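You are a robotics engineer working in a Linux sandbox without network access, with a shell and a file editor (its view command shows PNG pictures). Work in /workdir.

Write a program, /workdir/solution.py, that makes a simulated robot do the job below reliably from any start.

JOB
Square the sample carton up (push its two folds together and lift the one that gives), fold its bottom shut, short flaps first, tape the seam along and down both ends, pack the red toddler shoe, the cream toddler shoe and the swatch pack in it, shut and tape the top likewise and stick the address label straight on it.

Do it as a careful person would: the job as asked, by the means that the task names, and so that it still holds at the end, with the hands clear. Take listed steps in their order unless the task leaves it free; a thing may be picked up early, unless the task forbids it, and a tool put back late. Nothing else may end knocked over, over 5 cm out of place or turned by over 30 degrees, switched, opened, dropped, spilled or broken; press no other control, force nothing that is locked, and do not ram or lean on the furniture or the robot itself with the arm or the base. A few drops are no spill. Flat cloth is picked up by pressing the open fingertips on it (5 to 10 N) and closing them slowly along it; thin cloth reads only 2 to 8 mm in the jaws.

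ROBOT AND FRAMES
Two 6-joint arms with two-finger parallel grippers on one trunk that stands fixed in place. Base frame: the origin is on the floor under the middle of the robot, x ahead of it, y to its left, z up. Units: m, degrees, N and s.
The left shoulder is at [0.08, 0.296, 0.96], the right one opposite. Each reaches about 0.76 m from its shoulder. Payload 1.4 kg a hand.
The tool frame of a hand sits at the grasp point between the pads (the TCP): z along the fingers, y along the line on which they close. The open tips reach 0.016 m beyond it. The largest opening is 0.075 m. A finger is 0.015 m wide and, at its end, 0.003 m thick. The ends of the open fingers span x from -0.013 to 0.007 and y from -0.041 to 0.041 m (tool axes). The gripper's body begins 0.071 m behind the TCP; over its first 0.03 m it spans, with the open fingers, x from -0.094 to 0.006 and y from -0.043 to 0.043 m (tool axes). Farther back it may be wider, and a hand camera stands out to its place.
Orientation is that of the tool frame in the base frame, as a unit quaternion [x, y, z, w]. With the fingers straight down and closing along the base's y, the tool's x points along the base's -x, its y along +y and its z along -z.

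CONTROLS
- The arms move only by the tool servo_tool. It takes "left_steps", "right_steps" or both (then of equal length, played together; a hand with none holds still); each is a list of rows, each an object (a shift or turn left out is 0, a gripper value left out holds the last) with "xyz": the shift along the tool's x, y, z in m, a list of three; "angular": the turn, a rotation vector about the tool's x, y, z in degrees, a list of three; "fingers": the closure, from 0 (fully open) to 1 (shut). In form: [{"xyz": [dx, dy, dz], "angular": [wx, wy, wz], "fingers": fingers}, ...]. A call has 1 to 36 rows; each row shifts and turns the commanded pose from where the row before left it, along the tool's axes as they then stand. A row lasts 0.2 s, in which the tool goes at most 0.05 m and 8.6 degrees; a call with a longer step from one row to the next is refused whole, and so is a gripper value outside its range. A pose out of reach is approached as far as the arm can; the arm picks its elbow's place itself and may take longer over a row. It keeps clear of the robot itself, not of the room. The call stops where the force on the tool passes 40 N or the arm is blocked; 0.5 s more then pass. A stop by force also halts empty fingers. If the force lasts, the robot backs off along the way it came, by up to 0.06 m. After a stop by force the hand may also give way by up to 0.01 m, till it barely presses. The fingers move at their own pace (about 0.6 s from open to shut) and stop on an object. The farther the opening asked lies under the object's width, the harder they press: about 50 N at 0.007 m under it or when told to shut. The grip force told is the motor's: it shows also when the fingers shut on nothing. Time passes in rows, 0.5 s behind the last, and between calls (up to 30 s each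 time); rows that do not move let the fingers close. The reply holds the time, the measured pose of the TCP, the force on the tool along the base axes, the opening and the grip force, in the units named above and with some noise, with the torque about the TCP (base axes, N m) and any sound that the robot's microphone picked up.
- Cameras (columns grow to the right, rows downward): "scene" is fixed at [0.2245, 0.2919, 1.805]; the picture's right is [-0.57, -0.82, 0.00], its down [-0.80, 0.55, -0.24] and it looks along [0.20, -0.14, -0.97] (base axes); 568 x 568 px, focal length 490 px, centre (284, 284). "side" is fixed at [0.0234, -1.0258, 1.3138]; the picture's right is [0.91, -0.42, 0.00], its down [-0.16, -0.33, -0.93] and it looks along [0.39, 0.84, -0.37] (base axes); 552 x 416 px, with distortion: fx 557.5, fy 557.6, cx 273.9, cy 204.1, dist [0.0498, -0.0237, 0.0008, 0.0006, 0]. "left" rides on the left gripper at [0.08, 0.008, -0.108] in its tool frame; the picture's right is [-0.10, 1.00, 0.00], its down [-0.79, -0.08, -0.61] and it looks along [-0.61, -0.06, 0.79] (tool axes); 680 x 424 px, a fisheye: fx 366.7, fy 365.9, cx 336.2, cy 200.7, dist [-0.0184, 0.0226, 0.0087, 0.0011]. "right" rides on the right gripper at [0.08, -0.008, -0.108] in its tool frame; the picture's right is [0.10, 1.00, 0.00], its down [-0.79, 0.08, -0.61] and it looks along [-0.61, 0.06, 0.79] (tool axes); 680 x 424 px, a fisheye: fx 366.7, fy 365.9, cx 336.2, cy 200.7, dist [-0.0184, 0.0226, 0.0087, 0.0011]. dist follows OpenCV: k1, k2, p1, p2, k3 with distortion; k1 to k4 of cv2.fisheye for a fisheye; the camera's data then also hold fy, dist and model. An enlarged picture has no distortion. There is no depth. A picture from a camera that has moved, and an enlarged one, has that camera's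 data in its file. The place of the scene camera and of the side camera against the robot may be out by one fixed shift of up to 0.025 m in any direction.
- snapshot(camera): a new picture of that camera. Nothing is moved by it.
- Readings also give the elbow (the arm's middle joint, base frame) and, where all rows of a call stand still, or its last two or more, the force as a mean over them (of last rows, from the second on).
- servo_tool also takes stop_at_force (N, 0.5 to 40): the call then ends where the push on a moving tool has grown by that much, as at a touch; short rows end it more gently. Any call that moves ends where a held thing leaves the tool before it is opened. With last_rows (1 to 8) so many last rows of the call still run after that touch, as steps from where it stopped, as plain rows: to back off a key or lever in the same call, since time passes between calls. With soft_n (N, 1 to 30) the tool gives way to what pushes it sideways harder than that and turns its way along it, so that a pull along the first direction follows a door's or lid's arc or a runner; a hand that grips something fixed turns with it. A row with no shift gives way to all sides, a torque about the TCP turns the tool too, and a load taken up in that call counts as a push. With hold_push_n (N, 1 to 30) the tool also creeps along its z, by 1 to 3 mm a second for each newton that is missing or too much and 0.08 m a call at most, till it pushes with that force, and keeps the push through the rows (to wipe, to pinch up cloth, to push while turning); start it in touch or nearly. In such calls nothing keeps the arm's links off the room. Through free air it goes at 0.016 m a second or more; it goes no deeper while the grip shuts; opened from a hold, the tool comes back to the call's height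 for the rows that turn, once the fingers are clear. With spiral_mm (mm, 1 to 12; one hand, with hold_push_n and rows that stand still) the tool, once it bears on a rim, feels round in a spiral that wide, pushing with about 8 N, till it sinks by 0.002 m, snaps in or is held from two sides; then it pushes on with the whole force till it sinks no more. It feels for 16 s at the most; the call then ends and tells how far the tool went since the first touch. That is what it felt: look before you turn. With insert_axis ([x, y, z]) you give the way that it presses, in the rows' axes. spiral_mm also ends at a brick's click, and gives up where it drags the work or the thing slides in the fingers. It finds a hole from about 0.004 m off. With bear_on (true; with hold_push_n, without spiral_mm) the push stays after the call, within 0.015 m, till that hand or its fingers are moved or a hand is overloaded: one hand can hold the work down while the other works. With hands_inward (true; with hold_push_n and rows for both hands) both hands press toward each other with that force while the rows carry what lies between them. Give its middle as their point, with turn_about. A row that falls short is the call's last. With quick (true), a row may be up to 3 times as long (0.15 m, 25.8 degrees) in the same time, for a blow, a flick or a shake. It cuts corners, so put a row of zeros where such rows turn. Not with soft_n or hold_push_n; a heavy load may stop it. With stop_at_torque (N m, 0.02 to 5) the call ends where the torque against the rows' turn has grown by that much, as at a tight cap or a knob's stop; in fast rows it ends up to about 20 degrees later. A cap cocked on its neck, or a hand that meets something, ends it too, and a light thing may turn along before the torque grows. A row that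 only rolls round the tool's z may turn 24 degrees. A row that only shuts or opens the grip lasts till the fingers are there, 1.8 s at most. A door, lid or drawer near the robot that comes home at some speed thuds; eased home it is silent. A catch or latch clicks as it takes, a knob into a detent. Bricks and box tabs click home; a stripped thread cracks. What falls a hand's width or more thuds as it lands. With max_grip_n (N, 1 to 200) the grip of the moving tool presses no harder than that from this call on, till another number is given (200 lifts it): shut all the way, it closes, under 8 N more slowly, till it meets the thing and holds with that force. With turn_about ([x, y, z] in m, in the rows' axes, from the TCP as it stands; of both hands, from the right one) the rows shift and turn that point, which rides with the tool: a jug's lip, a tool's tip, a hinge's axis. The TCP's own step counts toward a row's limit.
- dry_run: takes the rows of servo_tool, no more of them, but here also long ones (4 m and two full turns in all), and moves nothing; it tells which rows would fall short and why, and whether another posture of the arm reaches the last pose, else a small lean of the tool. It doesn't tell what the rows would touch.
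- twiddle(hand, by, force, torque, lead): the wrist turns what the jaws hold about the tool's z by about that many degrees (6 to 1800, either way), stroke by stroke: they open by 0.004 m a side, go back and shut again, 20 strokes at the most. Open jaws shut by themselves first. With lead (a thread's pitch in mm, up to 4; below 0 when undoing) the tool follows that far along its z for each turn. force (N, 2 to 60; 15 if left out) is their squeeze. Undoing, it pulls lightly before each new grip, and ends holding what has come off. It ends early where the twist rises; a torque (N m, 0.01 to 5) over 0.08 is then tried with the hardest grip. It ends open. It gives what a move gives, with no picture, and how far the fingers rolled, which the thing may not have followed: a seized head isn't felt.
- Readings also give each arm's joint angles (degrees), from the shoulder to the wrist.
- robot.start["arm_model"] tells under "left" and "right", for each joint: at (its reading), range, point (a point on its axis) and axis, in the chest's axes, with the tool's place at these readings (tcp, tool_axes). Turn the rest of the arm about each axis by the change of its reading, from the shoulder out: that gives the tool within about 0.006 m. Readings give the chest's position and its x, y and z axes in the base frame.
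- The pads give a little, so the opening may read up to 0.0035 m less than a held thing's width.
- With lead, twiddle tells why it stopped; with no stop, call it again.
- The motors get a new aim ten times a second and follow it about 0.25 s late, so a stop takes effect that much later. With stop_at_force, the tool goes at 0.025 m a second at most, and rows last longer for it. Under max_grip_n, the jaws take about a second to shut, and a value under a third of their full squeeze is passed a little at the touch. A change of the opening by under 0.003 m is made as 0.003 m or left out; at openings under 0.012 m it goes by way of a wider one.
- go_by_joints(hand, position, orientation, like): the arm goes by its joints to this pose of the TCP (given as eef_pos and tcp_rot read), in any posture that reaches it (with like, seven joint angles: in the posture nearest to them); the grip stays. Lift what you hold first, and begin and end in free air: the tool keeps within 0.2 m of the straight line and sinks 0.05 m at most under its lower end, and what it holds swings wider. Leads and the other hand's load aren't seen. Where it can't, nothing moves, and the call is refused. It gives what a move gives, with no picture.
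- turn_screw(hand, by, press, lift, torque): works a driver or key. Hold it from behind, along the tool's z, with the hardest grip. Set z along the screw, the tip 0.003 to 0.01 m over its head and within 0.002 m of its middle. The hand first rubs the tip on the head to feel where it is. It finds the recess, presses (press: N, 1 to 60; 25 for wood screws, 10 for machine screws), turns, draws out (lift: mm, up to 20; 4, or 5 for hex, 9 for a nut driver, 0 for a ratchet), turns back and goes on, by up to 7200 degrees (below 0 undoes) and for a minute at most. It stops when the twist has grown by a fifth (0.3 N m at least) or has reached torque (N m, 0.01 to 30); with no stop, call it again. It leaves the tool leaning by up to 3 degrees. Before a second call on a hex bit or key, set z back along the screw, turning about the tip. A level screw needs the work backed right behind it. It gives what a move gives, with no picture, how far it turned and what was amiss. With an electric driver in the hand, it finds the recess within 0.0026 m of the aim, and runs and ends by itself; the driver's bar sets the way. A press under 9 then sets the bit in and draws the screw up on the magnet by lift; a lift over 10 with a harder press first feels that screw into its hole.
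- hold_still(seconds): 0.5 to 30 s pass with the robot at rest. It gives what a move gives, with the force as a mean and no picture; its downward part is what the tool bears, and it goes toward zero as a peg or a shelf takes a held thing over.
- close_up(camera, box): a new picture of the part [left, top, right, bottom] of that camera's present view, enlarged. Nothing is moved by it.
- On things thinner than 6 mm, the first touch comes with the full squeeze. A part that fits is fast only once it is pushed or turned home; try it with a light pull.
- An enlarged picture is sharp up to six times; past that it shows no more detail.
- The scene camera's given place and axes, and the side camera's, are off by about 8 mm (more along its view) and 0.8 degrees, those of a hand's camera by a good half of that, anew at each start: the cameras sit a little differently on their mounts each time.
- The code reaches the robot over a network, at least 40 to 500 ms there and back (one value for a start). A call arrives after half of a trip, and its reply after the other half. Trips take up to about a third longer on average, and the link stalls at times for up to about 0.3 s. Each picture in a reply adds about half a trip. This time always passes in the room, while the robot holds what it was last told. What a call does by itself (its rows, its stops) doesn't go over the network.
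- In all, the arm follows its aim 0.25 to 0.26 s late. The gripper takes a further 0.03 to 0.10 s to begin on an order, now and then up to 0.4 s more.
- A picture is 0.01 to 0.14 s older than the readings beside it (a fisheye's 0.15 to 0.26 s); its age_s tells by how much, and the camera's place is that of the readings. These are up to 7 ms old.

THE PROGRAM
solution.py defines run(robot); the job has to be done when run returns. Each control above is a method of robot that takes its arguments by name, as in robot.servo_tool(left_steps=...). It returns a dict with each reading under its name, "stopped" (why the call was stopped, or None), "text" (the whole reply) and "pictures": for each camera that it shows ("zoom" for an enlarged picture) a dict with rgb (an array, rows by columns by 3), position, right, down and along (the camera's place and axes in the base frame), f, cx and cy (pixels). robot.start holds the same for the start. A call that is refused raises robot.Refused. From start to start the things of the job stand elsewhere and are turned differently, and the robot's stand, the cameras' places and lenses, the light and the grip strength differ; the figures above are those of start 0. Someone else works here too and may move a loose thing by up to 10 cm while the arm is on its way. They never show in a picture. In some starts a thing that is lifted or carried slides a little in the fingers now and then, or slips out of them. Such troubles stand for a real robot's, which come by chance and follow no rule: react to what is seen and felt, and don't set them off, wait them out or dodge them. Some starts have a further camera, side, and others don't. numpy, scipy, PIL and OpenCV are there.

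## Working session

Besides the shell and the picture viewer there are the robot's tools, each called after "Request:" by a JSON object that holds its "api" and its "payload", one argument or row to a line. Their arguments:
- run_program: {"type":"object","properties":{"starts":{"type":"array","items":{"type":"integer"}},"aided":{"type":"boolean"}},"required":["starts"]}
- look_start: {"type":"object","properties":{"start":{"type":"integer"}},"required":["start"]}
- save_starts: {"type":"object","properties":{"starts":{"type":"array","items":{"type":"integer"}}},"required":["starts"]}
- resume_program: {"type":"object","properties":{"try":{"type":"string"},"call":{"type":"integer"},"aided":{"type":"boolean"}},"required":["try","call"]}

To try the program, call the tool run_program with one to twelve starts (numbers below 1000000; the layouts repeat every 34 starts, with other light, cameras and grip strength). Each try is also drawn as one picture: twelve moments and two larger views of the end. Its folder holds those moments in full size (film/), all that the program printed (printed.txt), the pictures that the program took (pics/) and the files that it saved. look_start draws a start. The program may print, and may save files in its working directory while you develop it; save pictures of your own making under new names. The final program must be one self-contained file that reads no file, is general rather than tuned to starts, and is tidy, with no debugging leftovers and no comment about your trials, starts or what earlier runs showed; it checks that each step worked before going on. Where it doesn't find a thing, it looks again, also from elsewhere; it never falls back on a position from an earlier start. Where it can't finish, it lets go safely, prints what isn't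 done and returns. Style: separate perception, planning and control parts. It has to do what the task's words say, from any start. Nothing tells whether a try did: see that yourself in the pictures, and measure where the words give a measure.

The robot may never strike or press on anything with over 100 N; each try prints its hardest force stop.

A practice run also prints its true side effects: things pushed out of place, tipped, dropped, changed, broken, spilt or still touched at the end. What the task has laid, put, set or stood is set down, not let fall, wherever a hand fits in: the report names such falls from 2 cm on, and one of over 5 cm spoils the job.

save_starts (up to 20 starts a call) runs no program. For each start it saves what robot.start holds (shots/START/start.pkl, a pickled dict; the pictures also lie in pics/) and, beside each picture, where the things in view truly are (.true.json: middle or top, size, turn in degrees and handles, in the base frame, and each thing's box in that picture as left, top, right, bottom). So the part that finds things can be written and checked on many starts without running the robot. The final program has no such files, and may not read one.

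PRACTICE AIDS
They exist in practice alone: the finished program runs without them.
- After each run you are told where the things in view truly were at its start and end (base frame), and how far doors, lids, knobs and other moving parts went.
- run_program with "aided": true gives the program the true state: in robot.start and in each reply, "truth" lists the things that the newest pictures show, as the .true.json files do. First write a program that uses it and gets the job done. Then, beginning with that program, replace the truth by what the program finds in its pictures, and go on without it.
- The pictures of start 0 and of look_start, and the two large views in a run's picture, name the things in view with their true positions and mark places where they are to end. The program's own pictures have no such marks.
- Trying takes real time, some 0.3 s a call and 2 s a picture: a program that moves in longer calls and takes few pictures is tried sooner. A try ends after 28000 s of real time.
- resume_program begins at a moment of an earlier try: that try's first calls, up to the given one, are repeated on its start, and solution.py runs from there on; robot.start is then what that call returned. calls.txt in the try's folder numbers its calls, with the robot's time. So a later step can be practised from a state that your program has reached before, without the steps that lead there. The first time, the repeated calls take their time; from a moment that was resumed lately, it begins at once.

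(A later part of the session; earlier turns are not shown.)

```bash
cd /workdir && ls && wc -l src/*.py && cat mk.sh && cat v.sh
```

```text
__pycache__
an
b.sh
bak
dev
last.sh
mk.sh
mont.py
pics
plot.py
py.sh
runs
shots
solution.py
src
start0
t.sh
u.sh
v.sh
   363 src/a_geometry.py
   501 src/b_perception.py
   768 src/c_planning.py
   194 src/d_control.py
   633 src/e_job.py
  2459 total
#!/bin/bash
cd /workdir; (cat src/[a-e]_*.py; echo "RES='$RES'.split(); STOP=${STOP:-99}; HELP=${HELP:-1}; SHOTS=${SHOTS:-1}; RETRY=${RETRY:-0}"; cat dev/h.py $EXTRA) > solution.py && python3 -m py_compile solution.py
#!/bin/bash
# v.sh RUN START STEP [exclude regex] : compact trace of one step
sed -n "/=== $3 /,/=== $(($3+1)) /p" /workdir/runs/$1_start$2/trace.txt | grep -Ev "pic |settle|follow|come\.|===${4:+|$4}" | sed -E 's/ b:[-0-9,]*//g; s/ +[0-9]+s / /; s/ t-?[0-9]+ w[0-9]+//; s/fold\.//; s/ +/ /g; s/ 79[123]\]/]/; s/tape_left_half/T/; s/lay_strip/L/; s/take2\.//' | awk '{k=""; if(match($0,/ c\[[^]]*\] h-?[0-9]*/)){k=substr($0,RSTART,RLENGTH); if(k==p) $0=substr($0,1,RSTART-1) substr($0,RSTART+RLENGTH); p=k} if(match($0,/ t:[-0-9,]*/)){k=substr($0,RSTART,RLENGTH); if(k==q) $0=substr($0,1,RSTART-1) substr($0,RSTART+RLENGTH); q=k} print}' | cut -c1-${W:-100}
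```

```bash
cd /workdir && cat src/e_job.py
```

```text
# ======================================================================================================
# JOB
# ======================================================================================================

FINDERS = {'gun': find_gun, 'label': find_label_on_feeder, 'red shoe': find_red_shoe, 'cream shoe': find_cream_shoe,
           'swatch pack': find_swatch}
SIGHTS = ((25, 30, 0), (0, 12, 0), (-5, 5, 45), (25, 10, 90), (5, 30, 90))
TRIES = 4
GUN_DROOP = 5


def retried(step):
    """A step that is begun anew after a mishap."""
    def tries(job, *arguments):
        for job.mishaps in range(TRIES - 1):
            try:
                return step(job, *arguments)
            except Trouble as trouble:
                print(f'Trying again: {trouble}.')
                job.let_go()
                if job.carton:
                    job.see_carton(job.carton, *job.hoped)
        job.mishaps = TRIES - 1
        return step(job, *arguments)

    return tries


def feasible(stroke, limit=2):
    if stroke.strain > limit:
        raise Trouble('the arms have no room for it')
    return stroke


class Missed(Trouble):
    """The fingers have shut on something of the wrong width."""


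@dataclass
class Held:
    """A thing in a hand, with the phases that take it from its place and balls round it."""
    name: str
    hand: str
    phases: dict
    balls: np.ndarray


class Job:
    def __init__(self, robot):
        self.arms, self.eyes = Arms(robot), Eyes(robot)
        self.bench = Bench((0, 1), {})
        self.carton = self.station = self.held = self.gun_home = None
        self.hoped, self.mishaps = [], 0
        self.strip_laid = False
        self.label_bite = 0.011

    def steps(self):
        return [('find the things', self.survey),
                ('square the carton up', self.square),
                ('stand it bottom up', self.stand_up),
                ('fold the short bottom flaps', partial(self.fold_short_flaps, 152)),
                ('fold the long bottom flaps', self.fold_long_flaps),
                ('tape the bottom', self.tape),
                ('lay the carton down', partial(self.tip, True)),
                ('stand it on its bottom', partial(self.tip, False)),
                ('pack the swatch pack', partial(self.pack, 'swatch pack', (0.081, 0))),
                ('turn the free end to the right', self.turn_round),
                ('pack the red shoe', partial(self.pack, 'red shoe', (0.041, 0.034))),
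                ('pack the cream shoe', partial(self.pack, 'cream shoe', (0.041, -0.031))),
                ('fold the short top flaps', partial(self.fold_short_flaps, 110)),
                ('fold the long top flaps', self.fold_long_flaps),
                ('tape the top', self.tape),
                ('stick the label on', self.label)]

    # --- Getting about ---

    def load(self, hand):
        return self.held.balls if self.held and self.held.hand == hand else NO_BALLS

    def balls(self, *hands):
        arms = self.arms
        return np.vstack([arm_balls(hand, arms.true_joints(hand), arms.opening(hand), self.load(hand)) for hand in hands or SIDE])

    def travel(self, goals):
        """Takes hands to their goals round all that stands in the way: together if they can, else one by one."""
        arms = self.arms
        carried = [self.held.name] if self.held and self.held.name != 'label' else []
        boxes = self.bench.boxes(*carried) + (self.carton.boxes() if self.carton else [UNSEEN_THINGS])

        def route(hand, other):
            goal = goals[hand]
            return find_route(hand, arms.true_joints(hand), inverse(hand, goal.tcp, goal.axes)[0].clip(JOINT_LOW, JOINT_HIGH),
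                              max(goal.opening, arms.opening(hand)), self.load(hand), boxes, other)

        def swept(hand, way):
            return arm_balls(hand, way, FULL_OPENING, self.load(hand))

        def follow(ways):
            every = 3 if max(np.abs(np.diff(way, axis=0)).max() for way in ways.values()) < 2.5 else 1
            arms.move({hand: [aim_of(hand, joints, goals[hand]) for joints in way[every:-1:every]] + [goals[hand]]
                       for hand, way in ways.items()}, step=0.025 if self.held else 0.04, swing=8)

        if len(goals) == 2:
            ways = {hand: route(hand, NO_BALLS)[0] for hand in goals}
            first, second = (swept(*item) for item in ways.items())
            gaps = gap_between(first, second)
            out_of_step = np.r_[gap_between(first[3:], second[:-3]), gap_between(first[:-3], second[3:])]
            if min(*gaps, *out_of_step) > min(0.03, gaps[0] - 0.003, gaps[-1] - 0.003):
                return follow(ways)
        for hand in sorted(goals, key=lambda hand: -SIDE[hand] * (goals[hand].tcp - arms.pose(hand)[0])[1]):
            follow({hand: route(hand, self.balls(of_hand(hand, 'right', 'left')))[0]})

    def stand_aside(self, *hands, swing=55):
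        self.travel({hand: aside(hand, swing) for hand in hands or SIDE})

    def come(self, paths):
        self.travel({hand: path[0] for hand, path in paths.items()})
        if any(path[1:] for path in paths.values()):
            self.arms.move({hand: path[1:] or path for hand, path in paths.items()}, step=0.018)
        self.arms.settle(*paths)
        if any(np.linalg.norm(self.arms.lag(hand)) > 0.025 for hand in paths):
            raise Blocked('a hand does not get to its place')

    def ready(self, plan):
        """The stroke of a plan; the carton is first shifted if the arms have too little room for it where it stands."""
        stroke = plan(self.carton, self.bench)
        for _ in range(2):
            better = stroke if stroke.sound else best_place(plan, self.carton, self.bench)
            if better.strain > stroke.strain - 0.15:
                break
            self.shift(better.place)
            stroke = plan(self.carton, self.bench)
        return feasible(stroke)

    def draw_back(self):
        """Both hands stop pushing and leave the work the way their fingers came."""
        def way_out(hand):
            aim = self.arms.where(hand)
            if not self.load(hand).size:
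                aim = replace(aim, weight=0.0)
            if isinstance(self.carton, Carton) and self.carton.upper == OPEN and self.carton.hollow().distance(aim.tcp) < -0.015:
                return [aim, aim.shifted(UP * (self.carton.rim + FLAP + 0.05 - aim.tcp[2]))]
            clear = aim.shifted(UP * 0.035 - aim.axes[:, 2] * 0.03)
            return [aim, clear if inverse(hand, clear.tcp, clear.axes)[1] > 0 else aim]

        with suppress(Blocked):
            self.arms.work({hand: way_out(hand) for hand in SIDE})

    def let_go(self):
        """Frees the hands after a mishap; what they still hold goes back to its place."""
        if self.held and not self.holds(self.held.name, self.held.hand):
            self.held = None
        self.draw_back()
        if self.held:
            self.put_back()
        self.stand_aside()

    # --- Looking ---

    def look(self, centre, radius):
        return self.eyes.zoom(centre, radius, self.balls())

    def hand_view(self, hand):
        return self.eyes.hand_view(hand, self.arms.pose(hand), self.arms.read_pose(hand))

    def see_carton(self, *states):
        """Finds the carton in one of these states, the first being the one expected."""
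        self.carton = states[0]
        for swing, radius in ((None, 0.25), (45, 0.28), (85, 0.42)):
            if swing:
                self.stand_aside(swing=swing)
            found = find_carton(self.look(at_height(self.carton.centre, TABLE + 0.08), radius + 0.04 * isinstance(self.carton, FlatCarton)), *states)
            if found:
                self.carton, self.hoped = found, []
                return
        raise Trouble('the carton is not as it should be')

    def search(self, known):
        """Looks for a thing: where it was, then all over the table with the arms out of the way, then from the hands."""
        if known:
            yield self.look(known.centre, 0.2)
        for swing in (95, 60):
            self.stand_aside(swing=swing)
            if known:
                yield self.look(known.centre, 0.25)
            yield from (self.look(np.array([0.48, y, TABLE]), 0.3) for y in (0.4, 0, -0.4))
        spots = [np.array([x, y, TABLE]) for y in (0.42, 0.17, -0.4) for x in (0.33, 0.46, 0.6)]
        for spot in [known.centre] + spots if known else spots:
            stroke = plan_peek(spot, self.bench, self.carton.boxes())
            if stroke.strain < 1:
                (hand,) = stroke.phases['come']
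                self.come(stroke.phases['come'])
                yield self.eyes.from_above(self.hand_view(hand))

    def see_thing(self, name, looks=()):
        for look in itertools.chain(looks, self.search(self.bench.things.get(name))):
            found = FINDERS[name](look)
            if found:
                self.bench.things[name] = found
                return found
        raise Trouble(f'the {name} is nowhere to be seen')

    @retried
    def calibrate(self):
        arms, eyes = self.arms, self.eyes
        for swing in (70, 100):
            self.stand_aside(swing=swing)
            flat = find_flat_carton(eyes.overview(self.balls())) or find_flat_carton(self.look(np.array([0.45, -0.1, TABLE]), 0.4))
            if flat:
                break
        else:
            raise Trouble('the carton is nowhere to be seen')
        hand_looks = {hand: [] for hand in SIDE}
        for angles in SIGHTS:
            stroke = plan_sight(flat, self.bench, *angles)
            with suppress(Blocked):
                if stroke.strain < 1.5:
                    self.come(stroke.phases['come'])
                    for hand in SIDE:
                        hand_looks[hand].append((eyes.as_read(hand), arms.joints(hand)))
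        if len(hand_looks['left']) < 3:
            raise Trouble('the hands do not get a sight of the carton')
        self.stand_aside(swing=95)
        scene_look = self.look(flat.centre, 0.29)
        still = find_carton(scene_look, flat)
        if not still or np.linalg.norm(still.centre - flat.centre) > 0.012:
            raise Trouble('the carton has moved')
        calibration = Calibration(still, scene_look, hand_looks)
        if calibration.solve() < 0.55:
            raise Trouble('the cameras disagree about the carton')
        arms.correct(calibration.arm_error)
        eyes.scene_error, eyes.mount_error = calibration.scene_error, calibration.mount_error
        self.carton = calibration.flat

    def survey(self):
        self.calibrate()
        self.bench.edge = find_table_edge(self.eyes.overview(self.balls()))
        looks = [self.look(np.array([0.46, y, TABLE]), 0.28) for y in (0.32, -0.38)]
        for name in FINDERS:
            self.see_thing(name, looks)

    # --- Taking things ---

    def holds(self, name, hand):
        least, most = self.bench.things[name].GRIPPED
        return least < self.arms.opening(hand) < most

    def grasp(self, name, phases, squeeze=None):
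        arms, (hand,) = self.arms, phases['grasp']
        self.come(phases['reach'])
        arms.move(phases['grasp'], step=0.01)
        if np.linalg.norm(arms.lag(hand)) > 0.014:
            raise Trouble(f'the fingers do not get round the {name}')
        arms.settle(hand)
        arms.grip(hand, 0, squeeze or self.bench.things[name].SQUEEZE)
        arms.wait(0.5)
        if not self.holds(name, hand):
            self.release(phases)
            raise Missed(f'the fingers missed the {name}')

    def lift(self, held, paths, step=0.012):
        self.held = held
        self.arms.work(paths, step)
        if not self.holds(held.name, held.hand):
            raise Trouble(f'the {held.name} slipped out')

    def release(self, phases):
        """Opens the fingers and takes the hand back the way that it came for a thing."""
        (hand,) = phases['grasp']
        way = (phases['reach'][hand] + phases['grasp'][hand])[::-1]
        self.arms.grip(hand, way[0].opening)
        self.held = None
        self.arms.move({hand: way}, step=0.02)

    def put_back(self):
        hand, phases = self.held.hand, self.held.phases
        self.come({hand: phases['lift'][hand][::-1]})
        self.arms.work({hand: [replace(phases['grasp'][hand][-1], opening=0)]}, 0.006)
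        self.release(phases)

    # --- Moving the carton ---

    def handle(self, stroke):
        """Plays a stroke that needs no feeling, and looks at what came of it."""
        come, *work, go = stroke.phases.values()
        self.come(come)
        self.hoped = [stroke.result]
        for paths in work:
            self.arms.work(paths)
        self.arms.move(go, step=0.02)
        self.see_carton(stroke.result, self.carton)

    def drag(self, stroke):
        """Slides the flat carton; the hands lead by as much as its friction holds them back."""
        arms, lead = self.arms, {hand: ZERO for hand in SIDE}
        self.come(stroke.phases['come'])
        arms.work(stroke.phases['press'], 0.006)
        for aims in zip(*stroke.phases['pull'].values()):
            arms.work({hand: [aim.shifted(lead[hand])] for hand, aim in zip(SIDE, aims)})
            lead = {hand: at_height(lead[hand] + 0.7 * (aim.point - arms.point(hand)), 0).clip(-0.045, 0.045) for hand, aim in zip(SIDE, aims)}
        arms.work({hand: [arms.where(hand), arms.where(hand).shifted(UP * 0.08)] for hand in SIDE})
        self.carton = stroke.result
        self.stand_aside()
        self.see_carton(self.carton)

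    @retried
    def shift(self, goal):
        """Brings the carton as close to the goal as the hands can."""
        def distance(carton):
            return math.hypot((goal.heading - carton.heading) / 7, np.linalg.norm((goal.centre - carton.centre)[:2]) / 0.016)

        flat = isinstance(goal, FlatCarton)
        for _ in range(7):
            if distance(self.carton) < 1:
                return
            stroke = (plan_drag if flat else plan_shift)(self.carton, self.bench, goal)
            if distance(stroke.result) > distance(self.carton) - 0.5:
                return
            (self.drag if flat else self.handle)(stroke)

    def turn_round(self):
        goal = self.carton.moved(0, 0, 180)
        self.shift(goal)
        if abs(self.carton.heading - goal.heading) > 60:
            raise Trouble('the carton does not turn round')
        self.carton = self.carton.moved(0, 0, -180)

    @retried
    def stand_up(self):
        arms = self.arms
        beside_gun = np.array([0.4, self.bench.things['gun'].centre[1] - 0.25, TABLE])
        self.station = plan_tape(Carton(beside_gun, -85, SHUT), self.bench, movable=True).place
        if isinstance(self.carton, FlatCarton) or self.carton.lying:
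            self.square()
            stroke = feasible(plan_stand(self.carton, self.bench, self.station), 3)
            phases, (hand,) = stroke.phases, stroke.phases['come']
            self.stand_aside(of_hand(hand, 'right', 'left'))
            self.hoped = [stroke.result, replace(self.carton, shear=-40)]
            self.come(phases['come'])
            if arms.lag(hand)[2] < -0.008:
                raise Trouble('a finger rests on the flap')
            arms.move(phases['grasp'], step=0.01)
            arms.settle(hand)
            arms.work(phases['hook'], 0.008)
            arms.grip(hand, 0, 25)
            if arms.opening(hand) < 0.0015:
                arms.move({hand: (phases['come'][hand] + phases['grasp'][hand])[::-1]})
                raise Trouble('the fingers missed the flap')
            arms.work(phases['swing'])
            arms.grip(hand, 0.03)
            arms.work(phases['set'], 0.006)
            arms.move(phases['go'], step=0.015)
            self.see_carton(*self.hoped, self.carton)
        if isinstance(self.carton, FlatCarton) or self.carton.lying:
            raise Trouble('the carton did not stand up')

    @retried
    def tip(self, lying):
        if self.carton.lying != lying:
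            self.handle(self.ready(partial(plan_tip, goal=self.station)))
        if self.carton.lying != lying:
            raise Trouble('the carton did not turn over')

    # --- Folding ---

    @retried
    def square(self):
        arms = self.arms
        flat = isinstance(self.carton, FlatCarton)
        if not flat and abs(self.carton.shear) < 15:
            return
        stroke = self.ready(plan_square) if flat else feasible(plan_square(self.carton.flattened(), self.bench), 3)
        phases, along = stroke.phases, self.carton.along
        felt = {hand: ZERO for hand in SIDE}
        self.hoped = [stroke.result] + [replace(stroke.result, shear=shear) for shear in (-45, -65)]

        def work(paths, step=0.012):
            arms.work({hand: [aim.shifted(felt[hand]) for aim in path] for hand, path in paths.items()}, step)

        if flat:
            self.come(phases['come'])
            work(phases['touch'], 0.005)
            if any(arms.lag(hand)[2] < -0.015 for hand in SIDE):
                raise Trouble('a fingertip does not get down beside its fold')
            work(phases['close'], 0.005)
            felt = {hand: -along * (arms.lag(hand) @ along) - UP * arms.lag(hand)[2].clip(-0.005, 0.005) for hand in SIDE}
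            if abs((felt['left'] - felt['right']) @ along) > 0.022:
                raise Trouble('the fingertips missed the folds')
            work(phases['lift'], 0.005)
            for left, right in zip(*phases['press'].values()):
                if (arms.lag('right') - arms.lag('left')) @ along > 0.04:
                    raise Trouble('the fingertips lost the folds')
                work({'left': [left], 'right': [right]})
                if arms.lag('right')[2] < 0.004:
                    break
            work(phases['raise'])
            if np.linalg.norm(arms.lag('right') - arms.lag('left')) > 0.05:
                raise Trouble('the fold did not give')
            work(phases['open'])
            work(phases['regrip'])
        else:
            self.come({hand: [path[-1].shifted(UP * up) for up in (0.1, 0.003)] for hand, path in phases['regrip'].items()})
        for name in ('erect', 'bear', 'yield', 'overbend'):
            work(phases[name], 0.02 if name == 'yield' else 0.012)
        arms.wait(14)
        work(phases['ease'])
        arms.move(phases['go'])
        self.see_carton(*self.hoped, self.carton)
        if isinstance(self.carton, FlatCarton) or abs(self.carton.shear) > 15:
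            raise Trouble('the carton is not square')

    def fold(self, stroke):
        """Folds flaps and keeps them down for a while, so that they spring back less."""
        arms = self.arms
        *work, (_, ease), (_, go) = stroke.phases.items()
        self.hoped = [stroke.result]
        for name, paths in work:
            (self.come if name.startswith('come') else arms.work)(paths)
            if name == 'press':
                self.check_far_flap(stroke.result)
            if any(np.linalg.norm(arms.lag(hand)) > 0.028 for hand in paths):
                raise Trouble('a flap does not go down')
        arms.wait(14)
        arms.work(ease)
        arms.move(go, step=0.02)
        self.see_carton(stroke.result)

    def check_far_flap(self, carton):
        """While the right hand bears on the far flap, the carton must not have slid away under it."""
        self.carton = replace(carton, upper=(86, 0, 30))
        self.stand_aside('left', swing=20)
        seen = find_carton(self.look(carton.middle, 0.25), replace(carton, upper=(90, 0, 90)), self.carton, most_hidden=0.5)
        if seen and np.linalg.norm((seen.centre - carton.centre)[:2]) > 0.022:
            raise Trouble('the carton has slid')

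    @retried
    def fold_short_flaps(self, bend):
        """Both at once; after a mishap, one at a time."""
        backings = SIDE if self.mishaps else [None]
        if self.carton.upper == self.carton.lower == OPEN:
            self.handle(plan_bend(self.carton, self.bench))
        for backing in backings:
            self.fold(self.ready(partial(plan_short_flaps, bend=bend, backing=backing)))

    @retried
    def fold_long_flaps(self):
        if self.carton.upper[0] < 85:
            self.fold(self.ready(plan_straddle))
        stroke = self.ready(plan_long_flaps)
        if not self.carton.upper[1]:
            self.carton = replace(self.carton, upper=(80, 0, 0))
        self.fold(stroke)

    # --- Taping ---

    def tape(self):
        """Two strips that overlap in the middle of the seam, each running down one end."""
        self.tape_left_half()
        self.turn_round()
        self.tape_left_half()

    @retried
    def gun_at_hand(self):
        """Finds the gun; one that has fallen awkwardly is first laid right."""
        arms = self.arms
        self.stand_aside('left')
        gun = self.see_thing('gun')
        home = self.gun_home or Gun(gun.centre, gun.heading)
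        if isinstance(gun, OverturnedGun) or abs(wrap(gun.heading - home.heading)) > 60:
            stroke = feasible(plan_right_gun(gun, self.bench, self.carton.boxes(), home))
            self.gun_home, phases = home, stroke.phases
            self.grasp('gun', phases, 18)
            self.lift(Held('gun', 'left', phases, stroke.load), phases['lift'])
            self.come(phases['over'])
            arms.work(phases['lay'], 0.008)
            arms.grip('left', phases['go']['left'][0].opening)
            self.held, self.bench.things['gun'] = None, stroke.result
            arms.move(phases['go'], step=0.02)
            self.stand_aside('left')
            gun = self.see_thing('gun')
        if isinstance(gun, OverturnedGun):
            raise Trouble('the gun lies on its wrong side')
        return gun

    @retried
    def tape_left_half(self):
        arms, gun = self.arms, self.gun_at_hand()
        stroke = self.ready(plan_tape)
        phases, (tilt, make_phases) = stroke.phases, stroke.result
        self.come(phases['come'])
        arms.work(phases['hold'], 0.006)
        if arms.lag('right')[2] < -0.014:
            raise Trouble('the flaps do not shut')
        self.hoped, self.carton = [self.carton], replace(self.carton, upper=SHUT, shear=0.0)
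        self.grasp('gun', phases)
        self.bench.things['gun'] = self.gun_home = self.gun_home or gun
        self.lift(Held('gun', 'left', gun_phases(self.gun_home, tilt), stroke.load), phases['lift'])
        droop = higher = 0
        for _ in range(0 if self.strip_laid else 3):
            rips = self.lay_strip(make_phases(tilt + droop), higher)
            self.strip_laid = rips >= 3
            if self.strip_laid:
                break
            droop, higher = (droop, 0.005 - higher) if rips == 2 else (GUN_DROOP - droop, higher)
        self.put_back()
        self.gun_home = None
        arms.work(phases['release'], 0.008)
        self.see_carton(self.carton, *self.hoped)
        laid, self.strip_laid = self.strip_laid, False
        if self.carton.upper != SHUT or not all(taped(self.look(self.carton.middle, 0.2), self.carton, self.carton.top)[:6]):
            raise Trouble('the tape does not cover the seam')
        if not laid:
            raise Trouble('the tape does not run down the end')

    def lay_strip(self, phases, higher):
        """Runs the roller along the seam and down the end; tells how often tape was heard to unroll on the way down."""
        arms, across = self.arms, self.carton.across
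        astray = rise = 0.0

        def roll(paths):
            nonlocal astray
            arms.work({**paths, 'left': [aim.shifted(across * astray + UP * rise) for aim in paths['left']]}, 0.006, 3)
            astray = np.clip(astray + 0.6 * (self.carton.centre - arms.point('left')) @ across, -0.012, 0.012)
            if np.linalg.norm(arms.lag('left')) > 0.035:
                raise Trouble('the roller has left the carton')
            return arms.heard

        self.come(phases['over'])
        for name in ('press', 'seam', 'end'):
            roll(phases[name])
        rise = higher - arms.lag('left')[2].clip(-0.012, 0.012)
        heard = roll(phases['round']) + roll(phases['lean']) + ''.join(roll({'left': [aim]}) for aim in phases['leg']['left'])
        arms.work(phases['ease'])
        arms.work(phases['cut'], 0.015)
        arms.move(phases['go'], step=0.02)
        return heard.split('snap')[0].count('rip')

    # --- Packing and labelling ---

    @retried
    def pack(self, name, spot):
        arms = self.arms
        self.stand_aside(swing=95)
        if self.carton.hollow().distance(self.see_thing(name).centre) < 0:
            del self.bench.things[name]
            return
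        stroke = self.ready(partial(plan_pack, name=name, spot=spot))
        phases = stroke.phases
        self.stand_aside('right', swing=95)

        def near_end():
            (tcp, axes), hold = arms.pose('left'), stroke.result
            length, _, height = self.bench.things[name].SIZE
            return self.hand_view('left'), tcp + axes @ (hold.middle + hold.axes @ (0.022 - length / 2, 0, -height / 2))

        self.grasp(name, phases)
        self.lift(Held(name, 'left', phases, stroke.load), phases['lift'])
        lifted = near_end() if 'shoe' in name else None
        self.come(phases['over'])
        if lifted and is_background([lifted, near_end()]):
            raise Trouble(f'the {name} is held too near its end')
        for aim in phases['lower']['left']:
            arms.move({'left': [aim]}, step=0.012)
            if arms.lag('left')[2] < -0.015 and arms.point('left')[2] > TABLE + 0.065:
                raise Trouble(f'the {name} does not go in')
        arms.work(phases['set'], 0.004)
        if not self.holds(name, 'left'):
            raise Trouble(f'the {name} slipped out')
        arms.grip('left', phases['go']['left'][0].opening)
        self.held = None
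        del self.bench.things[name]
        arms.work(phases['go'], 0.015)
        self.see_carton(self.carton)

    @retried
    def stick_label(self):
        arms = self.arms
        self.stand_aside(swing=95)
        self.see_thing('label')
        stroke = self.ready(partial(plan_label, bite=self.label_bite))
        phases = stroke.phases
        self.stand_aside('left')
        try:
            self.grasp('label', phases)
        except Missed:
            self.label_bite -= 0.006
            raise
        self.lift(Held('label', 'right', phases, np.array([[0, 0, 0.06, 0.05]])), phases['lift'], 0.006)
        self.come(phases['over'])
        hanging, laid = stroke.result
        seen = find_label_over_carton(self.look(hanging.centre, 0.17), hanging)
        if not seen and find_label_on_feeder(self.look(self.bench.things['label'].centre, 0.22)):
            self.held, self.label_bite = None, self.label_bite + 0.005
            raise Trouble('the fingers missed the label')
        if seen:
            back = yaw(hanging.heading - seen.heading)
            for name in ('lay', 'touch', 'go'):
                phases[name] = {'right': [replace(aim, point=hanging.centre + back @ (aim.point - seen.centre), axes=back @ aim.axes)
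                                          for aim in phases[name]['right']]}
        self.held.balls = NO_BALLS
        arms.move(phases['lay'], step=0.008)
        arms.settle('right')
        arms.work(phases['touch'])
        self.come(phases['near'])
        arms.work(phases['pin'], 0.006)
        arms.grip('right', 0.011)
        self.held = None
        arms.work(phases['go'], 0.006)
        arms.work(phases['dab'])
        self.stand_aside()
        return laid

    def label(self):
        laid = self.stick_label()
        self.see_carton(self.carton)
        seen = find_label_over_carton(self.look(laid.centre, 0.17), laid)
        if not seen or abs(wrap(seen.heading - self.carton.heading, 180)) > 8:
            raise Trouble('the label does not sit straight on the carton')


def run(robot):
    job = Job(robot)
    steps = job.steps()
    for done, (_, step) in enumerate(steps):
        try:
            step()
        except (Trouble, robot.Refused) as trouble:
            with suppress(Trouble, robot.Refused):
                job.let_go()
            print(f'Stopped: {trouble}. Not done: {", ".join(name for name, _ in steps[done:])}.')
            return
    print('The carton is packed, taped and labelled.')
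```

```bash
cd /workdir && cat src/a_geometry.py
```

```text
"""Erects, packs, tapes and labels the sample carton with two soft arms.

Parts: GEOMETRY (frames, arm and work models), PERCEPTION (what the pictures show),
PLANNING (hand paths and their rating), CONTROL (driving the arms) and JOB (the steps and their checks).
Lengths are in m, angles in degrees, forces in N.
"""
import copy
import itertools
import math
import re
from contextlib import suppress
from dataclasses import dataclass, field, replace
from functools import partial

import cv2
import numpy as np
from scipy.ndimage import map_coordinates
from scipy.optimize import least_squares
from scipy.spatial.transform import Rotation

# ======================================================================================================
# GEOMETRY
# ======================================================================================================

ZERO = np.zeros(3)
EYE = np.eye(3)
AHEAD, LEFTWARD, UP = EYE
TABLE = 0.74


class Trouble(Exception):
    """A step did not work out."""


def unit(vector):
    vector = np.asarray(vector, float)
    return vector / np.linalg.norm(vector)


def cos_sin(degrees):
    return math.cos(math.radians(degrees)), math.sin(math.radians(degrees))


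def wrap(degrees, period=360):
    return (degrees + period / 2) % period - period / 2


def heading_of(vector):
    return math.degrees(math.atan2(vector[1], vector[0]))


def at_height(point, z):
    return np.array([point[0], point[1], z])


def turn(axis, degrees):
    """Rotation matrix about an axis, or a stack of them for an array of angles."""
    x, y, z = unit(axis)
    cross = np.array([[0, -z, y], [z, 0, -x], [-y, x, 0]])
    angle = np.radians(degrees)[..., None, None]
    return EYE + np.sin(angle) * cross + (1 - np.cos(angle)) * (cross @ cross)


def yaw(degrees):
    c, s = cos_sin(degrees)
    return np.array([[c, -s, 0], [s, c, 0], [0, 0, 1]])


def rotvec(matrix):
    return np.degrees(Rotation.from_matrix(matrix).as_rotvec())


def from_rotvec(degrees):
    return Rotation.from_rotvec(np.radians(degrees)).as_matrix()


def angle_between(first, second):
    return math.degrees(math.acos(np.clip((np.sum(first * second) - 1) / 2, -1, 1)))


def slerp(first, second, share):
    return first @ from_rotvec(rotvec(first.T @ second) * share)


def tool_axes(z, x=None, y=None):
    """Tool orientation with the fingers along z and its x or y axis as near as can be to the one given."""
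    z = unit(z)
    x = unit(np.cross(y, z)) if x is None else unit(x - z * np.dot(x, z))
    return np.column_stack([x, np.cross(z, x), z])


@dataclass
class Box:
    centre: np.ndarray
    axes: np.ndarray
    half: tuple

    def distance(self, points):
        """Signed distance of points from the box."""
        beyond = np.abs((points - self.centre) @ self.axes) - self.half
        return np.linalg.norm(beyond.clip(0), axis=-1) + beyond.max(-1).clip(None, 0)

    def corners(self):
        signs = np.array(list(itertools.product((-1, 1), repeat=3)))
        return self.centre + (signs * self.half) @ self.axes.T


# --- The arms ---

SIDE = {'left': 1, 'right': -1}
JOINT_LOW = np.array([-148, -88, 2, -88, 2, -118.0])
JOINT_HIGH = np.array([173, 118, 175, 88, 178, 118.0])
SHOULDER_OFFSET, UPPER_ARM, FOREARM, FOREARM_CRANK, WRIST_LINK = 0.02, 0.264, 0.25224, 13.76, 0.0739
WRIST_TO_TCP = np.array([0.0441, 0, 0.1664])
TIPS = np.array([0, 0, 0.016])
FULL_OPENING = 0.075


def arm_base(hand):
    return np.array([0.06, 0.3 * SIDE[hand], 0.96])


def forward(hand, joints):
    """TCP, tool axes, elbow and end of the forearm for one or many sets of joint angles."""
    side = SIDE[hand]
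    q = np.moveaxis(np.asarray(joints, float), -1, 0)
    swing = turn(UP, -side * q[0])
    out = swing[..., 0]

    def link(pitch):
        pitch = np.radians(pitch)[..., None]
        return out * np.sin(pitch) + UP * np.cos(pitch)

    elbow = arm_base(hand) + out * SHOULDER_OFFSET + UPPER_ARM * link(q[1])
    forearm_end = elbow + FOREARM * link(q[1] + q[2] - FOREARM_CRANK)
    pitch = q[1] + q[2] + q[3]
    axes = swing @ turn(LEFTWARD, pitch) @ turn(AHEAD, side * (90 - q[4])) @ turn(UP, -side * q[5])
    return forearm_end + WRIST_LINK * link(pitch) + axes @ WRIST_TO_TCP, axes, elbow, forearm_end


def inverse(hand, tcp, axes):
    """Joint angles for one or many tool poses, and how many degrees they keep from the arm's limits."""
    side = SIDE[hand]
    wrist = tcp - axes @ WRIST_TO_TCP - arm_base(hand)
    swing = np.degrees(np.arctan2(wrist[..., 1], wrist[..., 0]))
    local = turn(UP, -swing) @ axes
    x, z = local[..., 0], local[..., 2]
    pitch = (np.arctan2(z[..., 0], z[..., 2]) + np.pi / 4) % (2 * np.pi) - np.pi / 4
    unrolled = np.stack([np.cos(pitch), 0 * pitch, -np.sin(pitch)], -1)
    roll = np.arctan2((x * np.cross(z, unrolled)).sum(-1), (x * unrolled).sum(-1))
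    out = np.hypot(wrist[..., 0], wrist[..., 1]) - SHOULDER_OFFSET - WRIST_LINK * np.sin(pitch)
    rise = wrist[..., 2] - WRIST_LINK * np.cos(pitch)
    reach = np.hypot(out, rise)
    bend = np.arccos(np.clip((reach ** 2 - UPPER_ARM ** 2 - FOREARM ** 2) / (2 * UPPER_ARM * FOREARM), -1, 0.998))
    shoulder = np.arctan2(out, rise) - np.arctan2(FOREARM * np.sin(bend), UPPER_ARM + FOREARM * np.cos(bend))
    elbow = bend + math.radians(FOREARM_CRANK)
    sideways = np.pi / 2 + side * np.arcsin(np.clip(z[..., 1], -1, 1))
    joints = np.degrees(np.stack([0 * roll, shoulder, elbow, pitch - shoulder - elbow, sideways, -side * roll], -1))
    joints[..., 0] = -side * swing
    slack = np.minimum(joints - JOINT_LOW, JOINT_HIGH - joints).min(-1)
    return joints, np.minimum(slack, (UPPER_ARM + FOREARM - 0.003 - reach) * 800)


def jacobian(hand, joints):
    """Motion of the tool (m and rad, base axes) for each radian of each joint."""
    tcp, axes, _, _ = forward(hand, joints + np.vstack([np.zeros(6), np.eye(6) * 0.01]))
    return np.vstack([(tcp[1:] - tcp[0]).T, np.radians(rotvec(axes[1:] @ axes[0].T)).T]) / math.radians(0.01)


@dataclass(frozen=True)
class Aim:
    """Brings the tool's point `at` to `point`, pushing there and bearing a weight that acts at `weight_at`."""
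    point: np.ndarray
    axes: np.ndarray
    opening: float = 0.0
    push: np.ndarray = field(default_factory=ZERO.copy)
    at: np.ndarray = field(default_factory=TIPS.copy)
    weight: float = 0.0
    weight_at: np.ndarray = field(default_factory=ZERO.copy)

    @property
    def tcp(self):
        return self.point - self.axes @ self.at

    def shifted(self, by, **changes):
        return replace(self, point=self.point + by, **changes)

    def toward(self, goal, share):
        start = self.tcp + self.axes @ goal.at
        return replace(goal, point=start + (goal.point - start) * share, axes=slerp(self.axes, goal.axes, share),
                       push=self.push + (goal.push - self.push) * share,
                       weight=self.weight + (goal.weight - self.weight) * share)


# --- The carton ---

LENGTH, WIDTH, HEIGHT, FLAP, BOARD = 0.24, 0.17, 0.101, 0.0855, 0.0036
OPEN, SHUT = (0, 0, 0), (90, 90, 90)


@dataclass(frozen=True)
class Placed:
    """Something that stands on the table; `along` is its long side."""
    centre: np.ndarray
    heading: float

    @property
    def axes(self):
        return yaw(self.heading)

    @property
    def along(self):
        return self.axes[:, 0]

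    @property
    def across(self):
        return self.axes[:, 1]

    def spot(self, along, across, z):
        return at_height(self.centre + self.along * along + self.across * across, z)

    def moved(self, dx, dy, turned=0):
        return replace(self, centre=self.centre + (dx, dy, 0), heading=self.heading + turned)

    def block(self, along, across, low, high):
        """The box that spans these ranges in the thing's own axes, with heights over the table."""
        return Box(self.spot(sum(along) / 2, sum(across) / 2, TABLE + (low + high) / 2), self.axes,
                   ((along[1] - along[0]) / 2, (across[1] - across[0]) / 2, (high - low) / 2))


class FlatCarton(Placed):
    """The carton before it is squared up; `along` runs from the fold that stays down to the one that gives."""
    HALF = (LENGTH + WIDTH) / 2

    def boxes(self):
        panels = []
        for size, along, height, slope, deep in ((LENGTH, -WIDTH, 0.002, 0, 0.137), (WIDTH, LENGTH, 0.005, 2, 0.133),
                                                 (WIDTH, -LENGTH, 0.009, 2, 0.133), (LENGTH, WIDTH, 0.012, 0, 0.137)):
            centre, axes = self.spot(along / 2, 0, TABLE + height), self.axes @ turn(LEFTWARD, -slope)
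            panels += [Box(centre, axes, (size / 2, deep - FLAP, BOARD / 2)), Box(centre, axes, (size / 2 - 0.003, deep, BOARD / 2))]
        return panels


@dataclass(frozen=True)
class Carton(Placed):
    """The squared carton; `along` runs from the left hand's end to the right hand's.

    `upper` and `lower` hold the angles of the (short, near, far) flaps; while the carton lies, `upper` is its near end.
    """
    upper: tuple = OPEN
    lower: tuple = OPEN
    lying: bool = False
    shear: float = 0.0

    @property
    def middle(self):
        if self.lying:
            return at_height(self.centre, TABLE + WIDTH / 2 * cos_sin(self.shear)[0] + BOARD)
        return at_height(self.centre, TABLE + HEIGHT / 2 + (FLAP if self.lower == OPEN else BOARD / 2))

    @property
    def balance_point(self):
        """The empty carton's centre of weight, which lies toward its open end."""
        return self.middle + (-self.across if self.lying else UP) * 0.013 * ((self.upper == OPEN) - (self.lower == OPEN))

    @property
    def rim(self):
        """Height of the upper long flaps' creases."""
        return self.middle[2] + HEIGHT / 2

    @property
    def top(self):
        return self.rim + BOARD / 2

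    def tipped(self):
        """The carton after a quarter turn in which its near side goes up."""
        if self.lying:
            return replace(self, lying=False)
        return replace(self, lying=True, upper=self.lower, lower=self.upper, shear=0.0)

    def flattened(self):
        """The lying carton as it would be if it fell flat."""
        return FlatCarton(self.spot(WIDTH / 2 * (1 + cos_sin(self.shear)[1]), 0, TABLE), self.heading)

    def hollow(self):
        """The room between the walls and the open flaps."""
        return self.block((-LENGTH / 2, LENGTH / 2), (-WIDTH / 2, WIDTH / 2), 0, self.rim + FLAP - TABLE)

    def boxes(self):
        side, tube = (UP, -self.across) if self.lying else (self.across, UP)
        side = turn(tube, self.shear) @ side
        panels = []
        for kind, run, size, offset in ((0, side, WIDTH, self.along * (LENGTH + BOARD) / 2),
                                        (1, self.along, LENGTH, side * (WIDTH + BOARD) / 2)):
            crease = HEIGHT / 2 - BOARD * (1 - kind)
            for sign in (1, -1):
                wall = self.middle + sign * offset
                inward = np.cross(tube, run) * (sign if kind == 0 else -sign)
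                panels.append(Box(wall, np.column_stack([run, tube, inward]), (size / 2, crease, BOARD / 2)))
                for end, angles in ((tube, self.upper), (-tube, self.lower)):
                    c, s = cos_sin(angles[kind * (1 + (sign > 0))])
                    out = end * c + inward * s
                    panels.append(Box(wall + end * crease + out * FLAP / 2, np.column_stack([run, out, inward * c - end * s]),
                                      (size / 2 - 0.003, FLAP / 2, BOARD / 2)))
        return panels


# --- The other things ---

class Gun(Placed):
    """The tape gun lying on its side, head first; the points below are taken from its middle."""
    MID_HEIGHT, GRIPPED, SQUEEZE = 0.029, (0.015, 0.028), 200
    HANDLE, ROLL, ROLLER = np.array([[-0.0868, -0.0175, 0], [0.026, 0.007, 0], [0.141, -0.050, 0]])
    ROLL_RADIUS, ROLLER_RADIUS = 0.0555, 0.012
    WEIGHT, WEIGHT_AT = 5.4, np.array([0.02, 0, 0])

    @property
    def middle(self):
        return at_height(self.centre, TABLE + self.MID_HEIGHT)

    def handle(self):
        return [Box(self.middle + self.axes @ self.HANDLE, self.axes, (0.0615, 0.0095, 0.014))]

    def boxes(self):
        roll = [Box(self.middle + self.axes @ self.ROLL, yaw(angle), (self.ROLL_RADIUS, 0.023, self.MID_HEIGHT))
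                for angle in (0, 45, 90, 135)]
        return self.handle() + roll + [self.block((0.08, 0.154), (-0.063, 0.0), 0, 0.058)]


class OverturnedGun(Gun):
    """The tape gun lying on its other side."""

    @property
    def axes(self):
        return yaw(self.heading) @ turn(AHEAD, 180)


class Shoe(Placed):
    """`along` points to the toe, off whose dome the jaws would slide; GRIPS is where they hold (least, liked, most)."""
    SIZE, GRIPPED, SQUEEZE, GRIPS = (0.141, 0.05, 0.045), (0.026, 0.048), 25, (-0.024, -0.012, -0.003)

    def boxes(self):
        length, width, height = self.SIZE
        return [self.block((-length / 2, length / 2), (-width / 2, width / 2), 0, height)]


class Swatch(Shoe):
    SIZE, GRIPPED, GRIPS = (0.075, 0.046, 0.025), (0.034, 0.056), (-0.018, 0, 0.018)


@dataclass(frozen=True)
class Label(Placed):
    """The label; `along` points to the end that stands out of its feeder, and rises by `slope` while it hangs from that end."""
    HALF, GRIPPED, SQUEEZE = (0.057, 0.038), (-0.001, 0.002), 200
    FEEDER_HEIGHT, DROOP = 0.075, 15
    slope: float = 0.0

    def sheet(self):
        return [Box(self.centre, self.axes @ turn(LEFTWARD, -self.slope), (*self.HALF, 0.0002))]

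    def boxes(self):
        return self.sheet() + [self.block((-0.086, 0.034), (-0.06, 0.06), 0, self.FEEDER_HEIGHT)]
```

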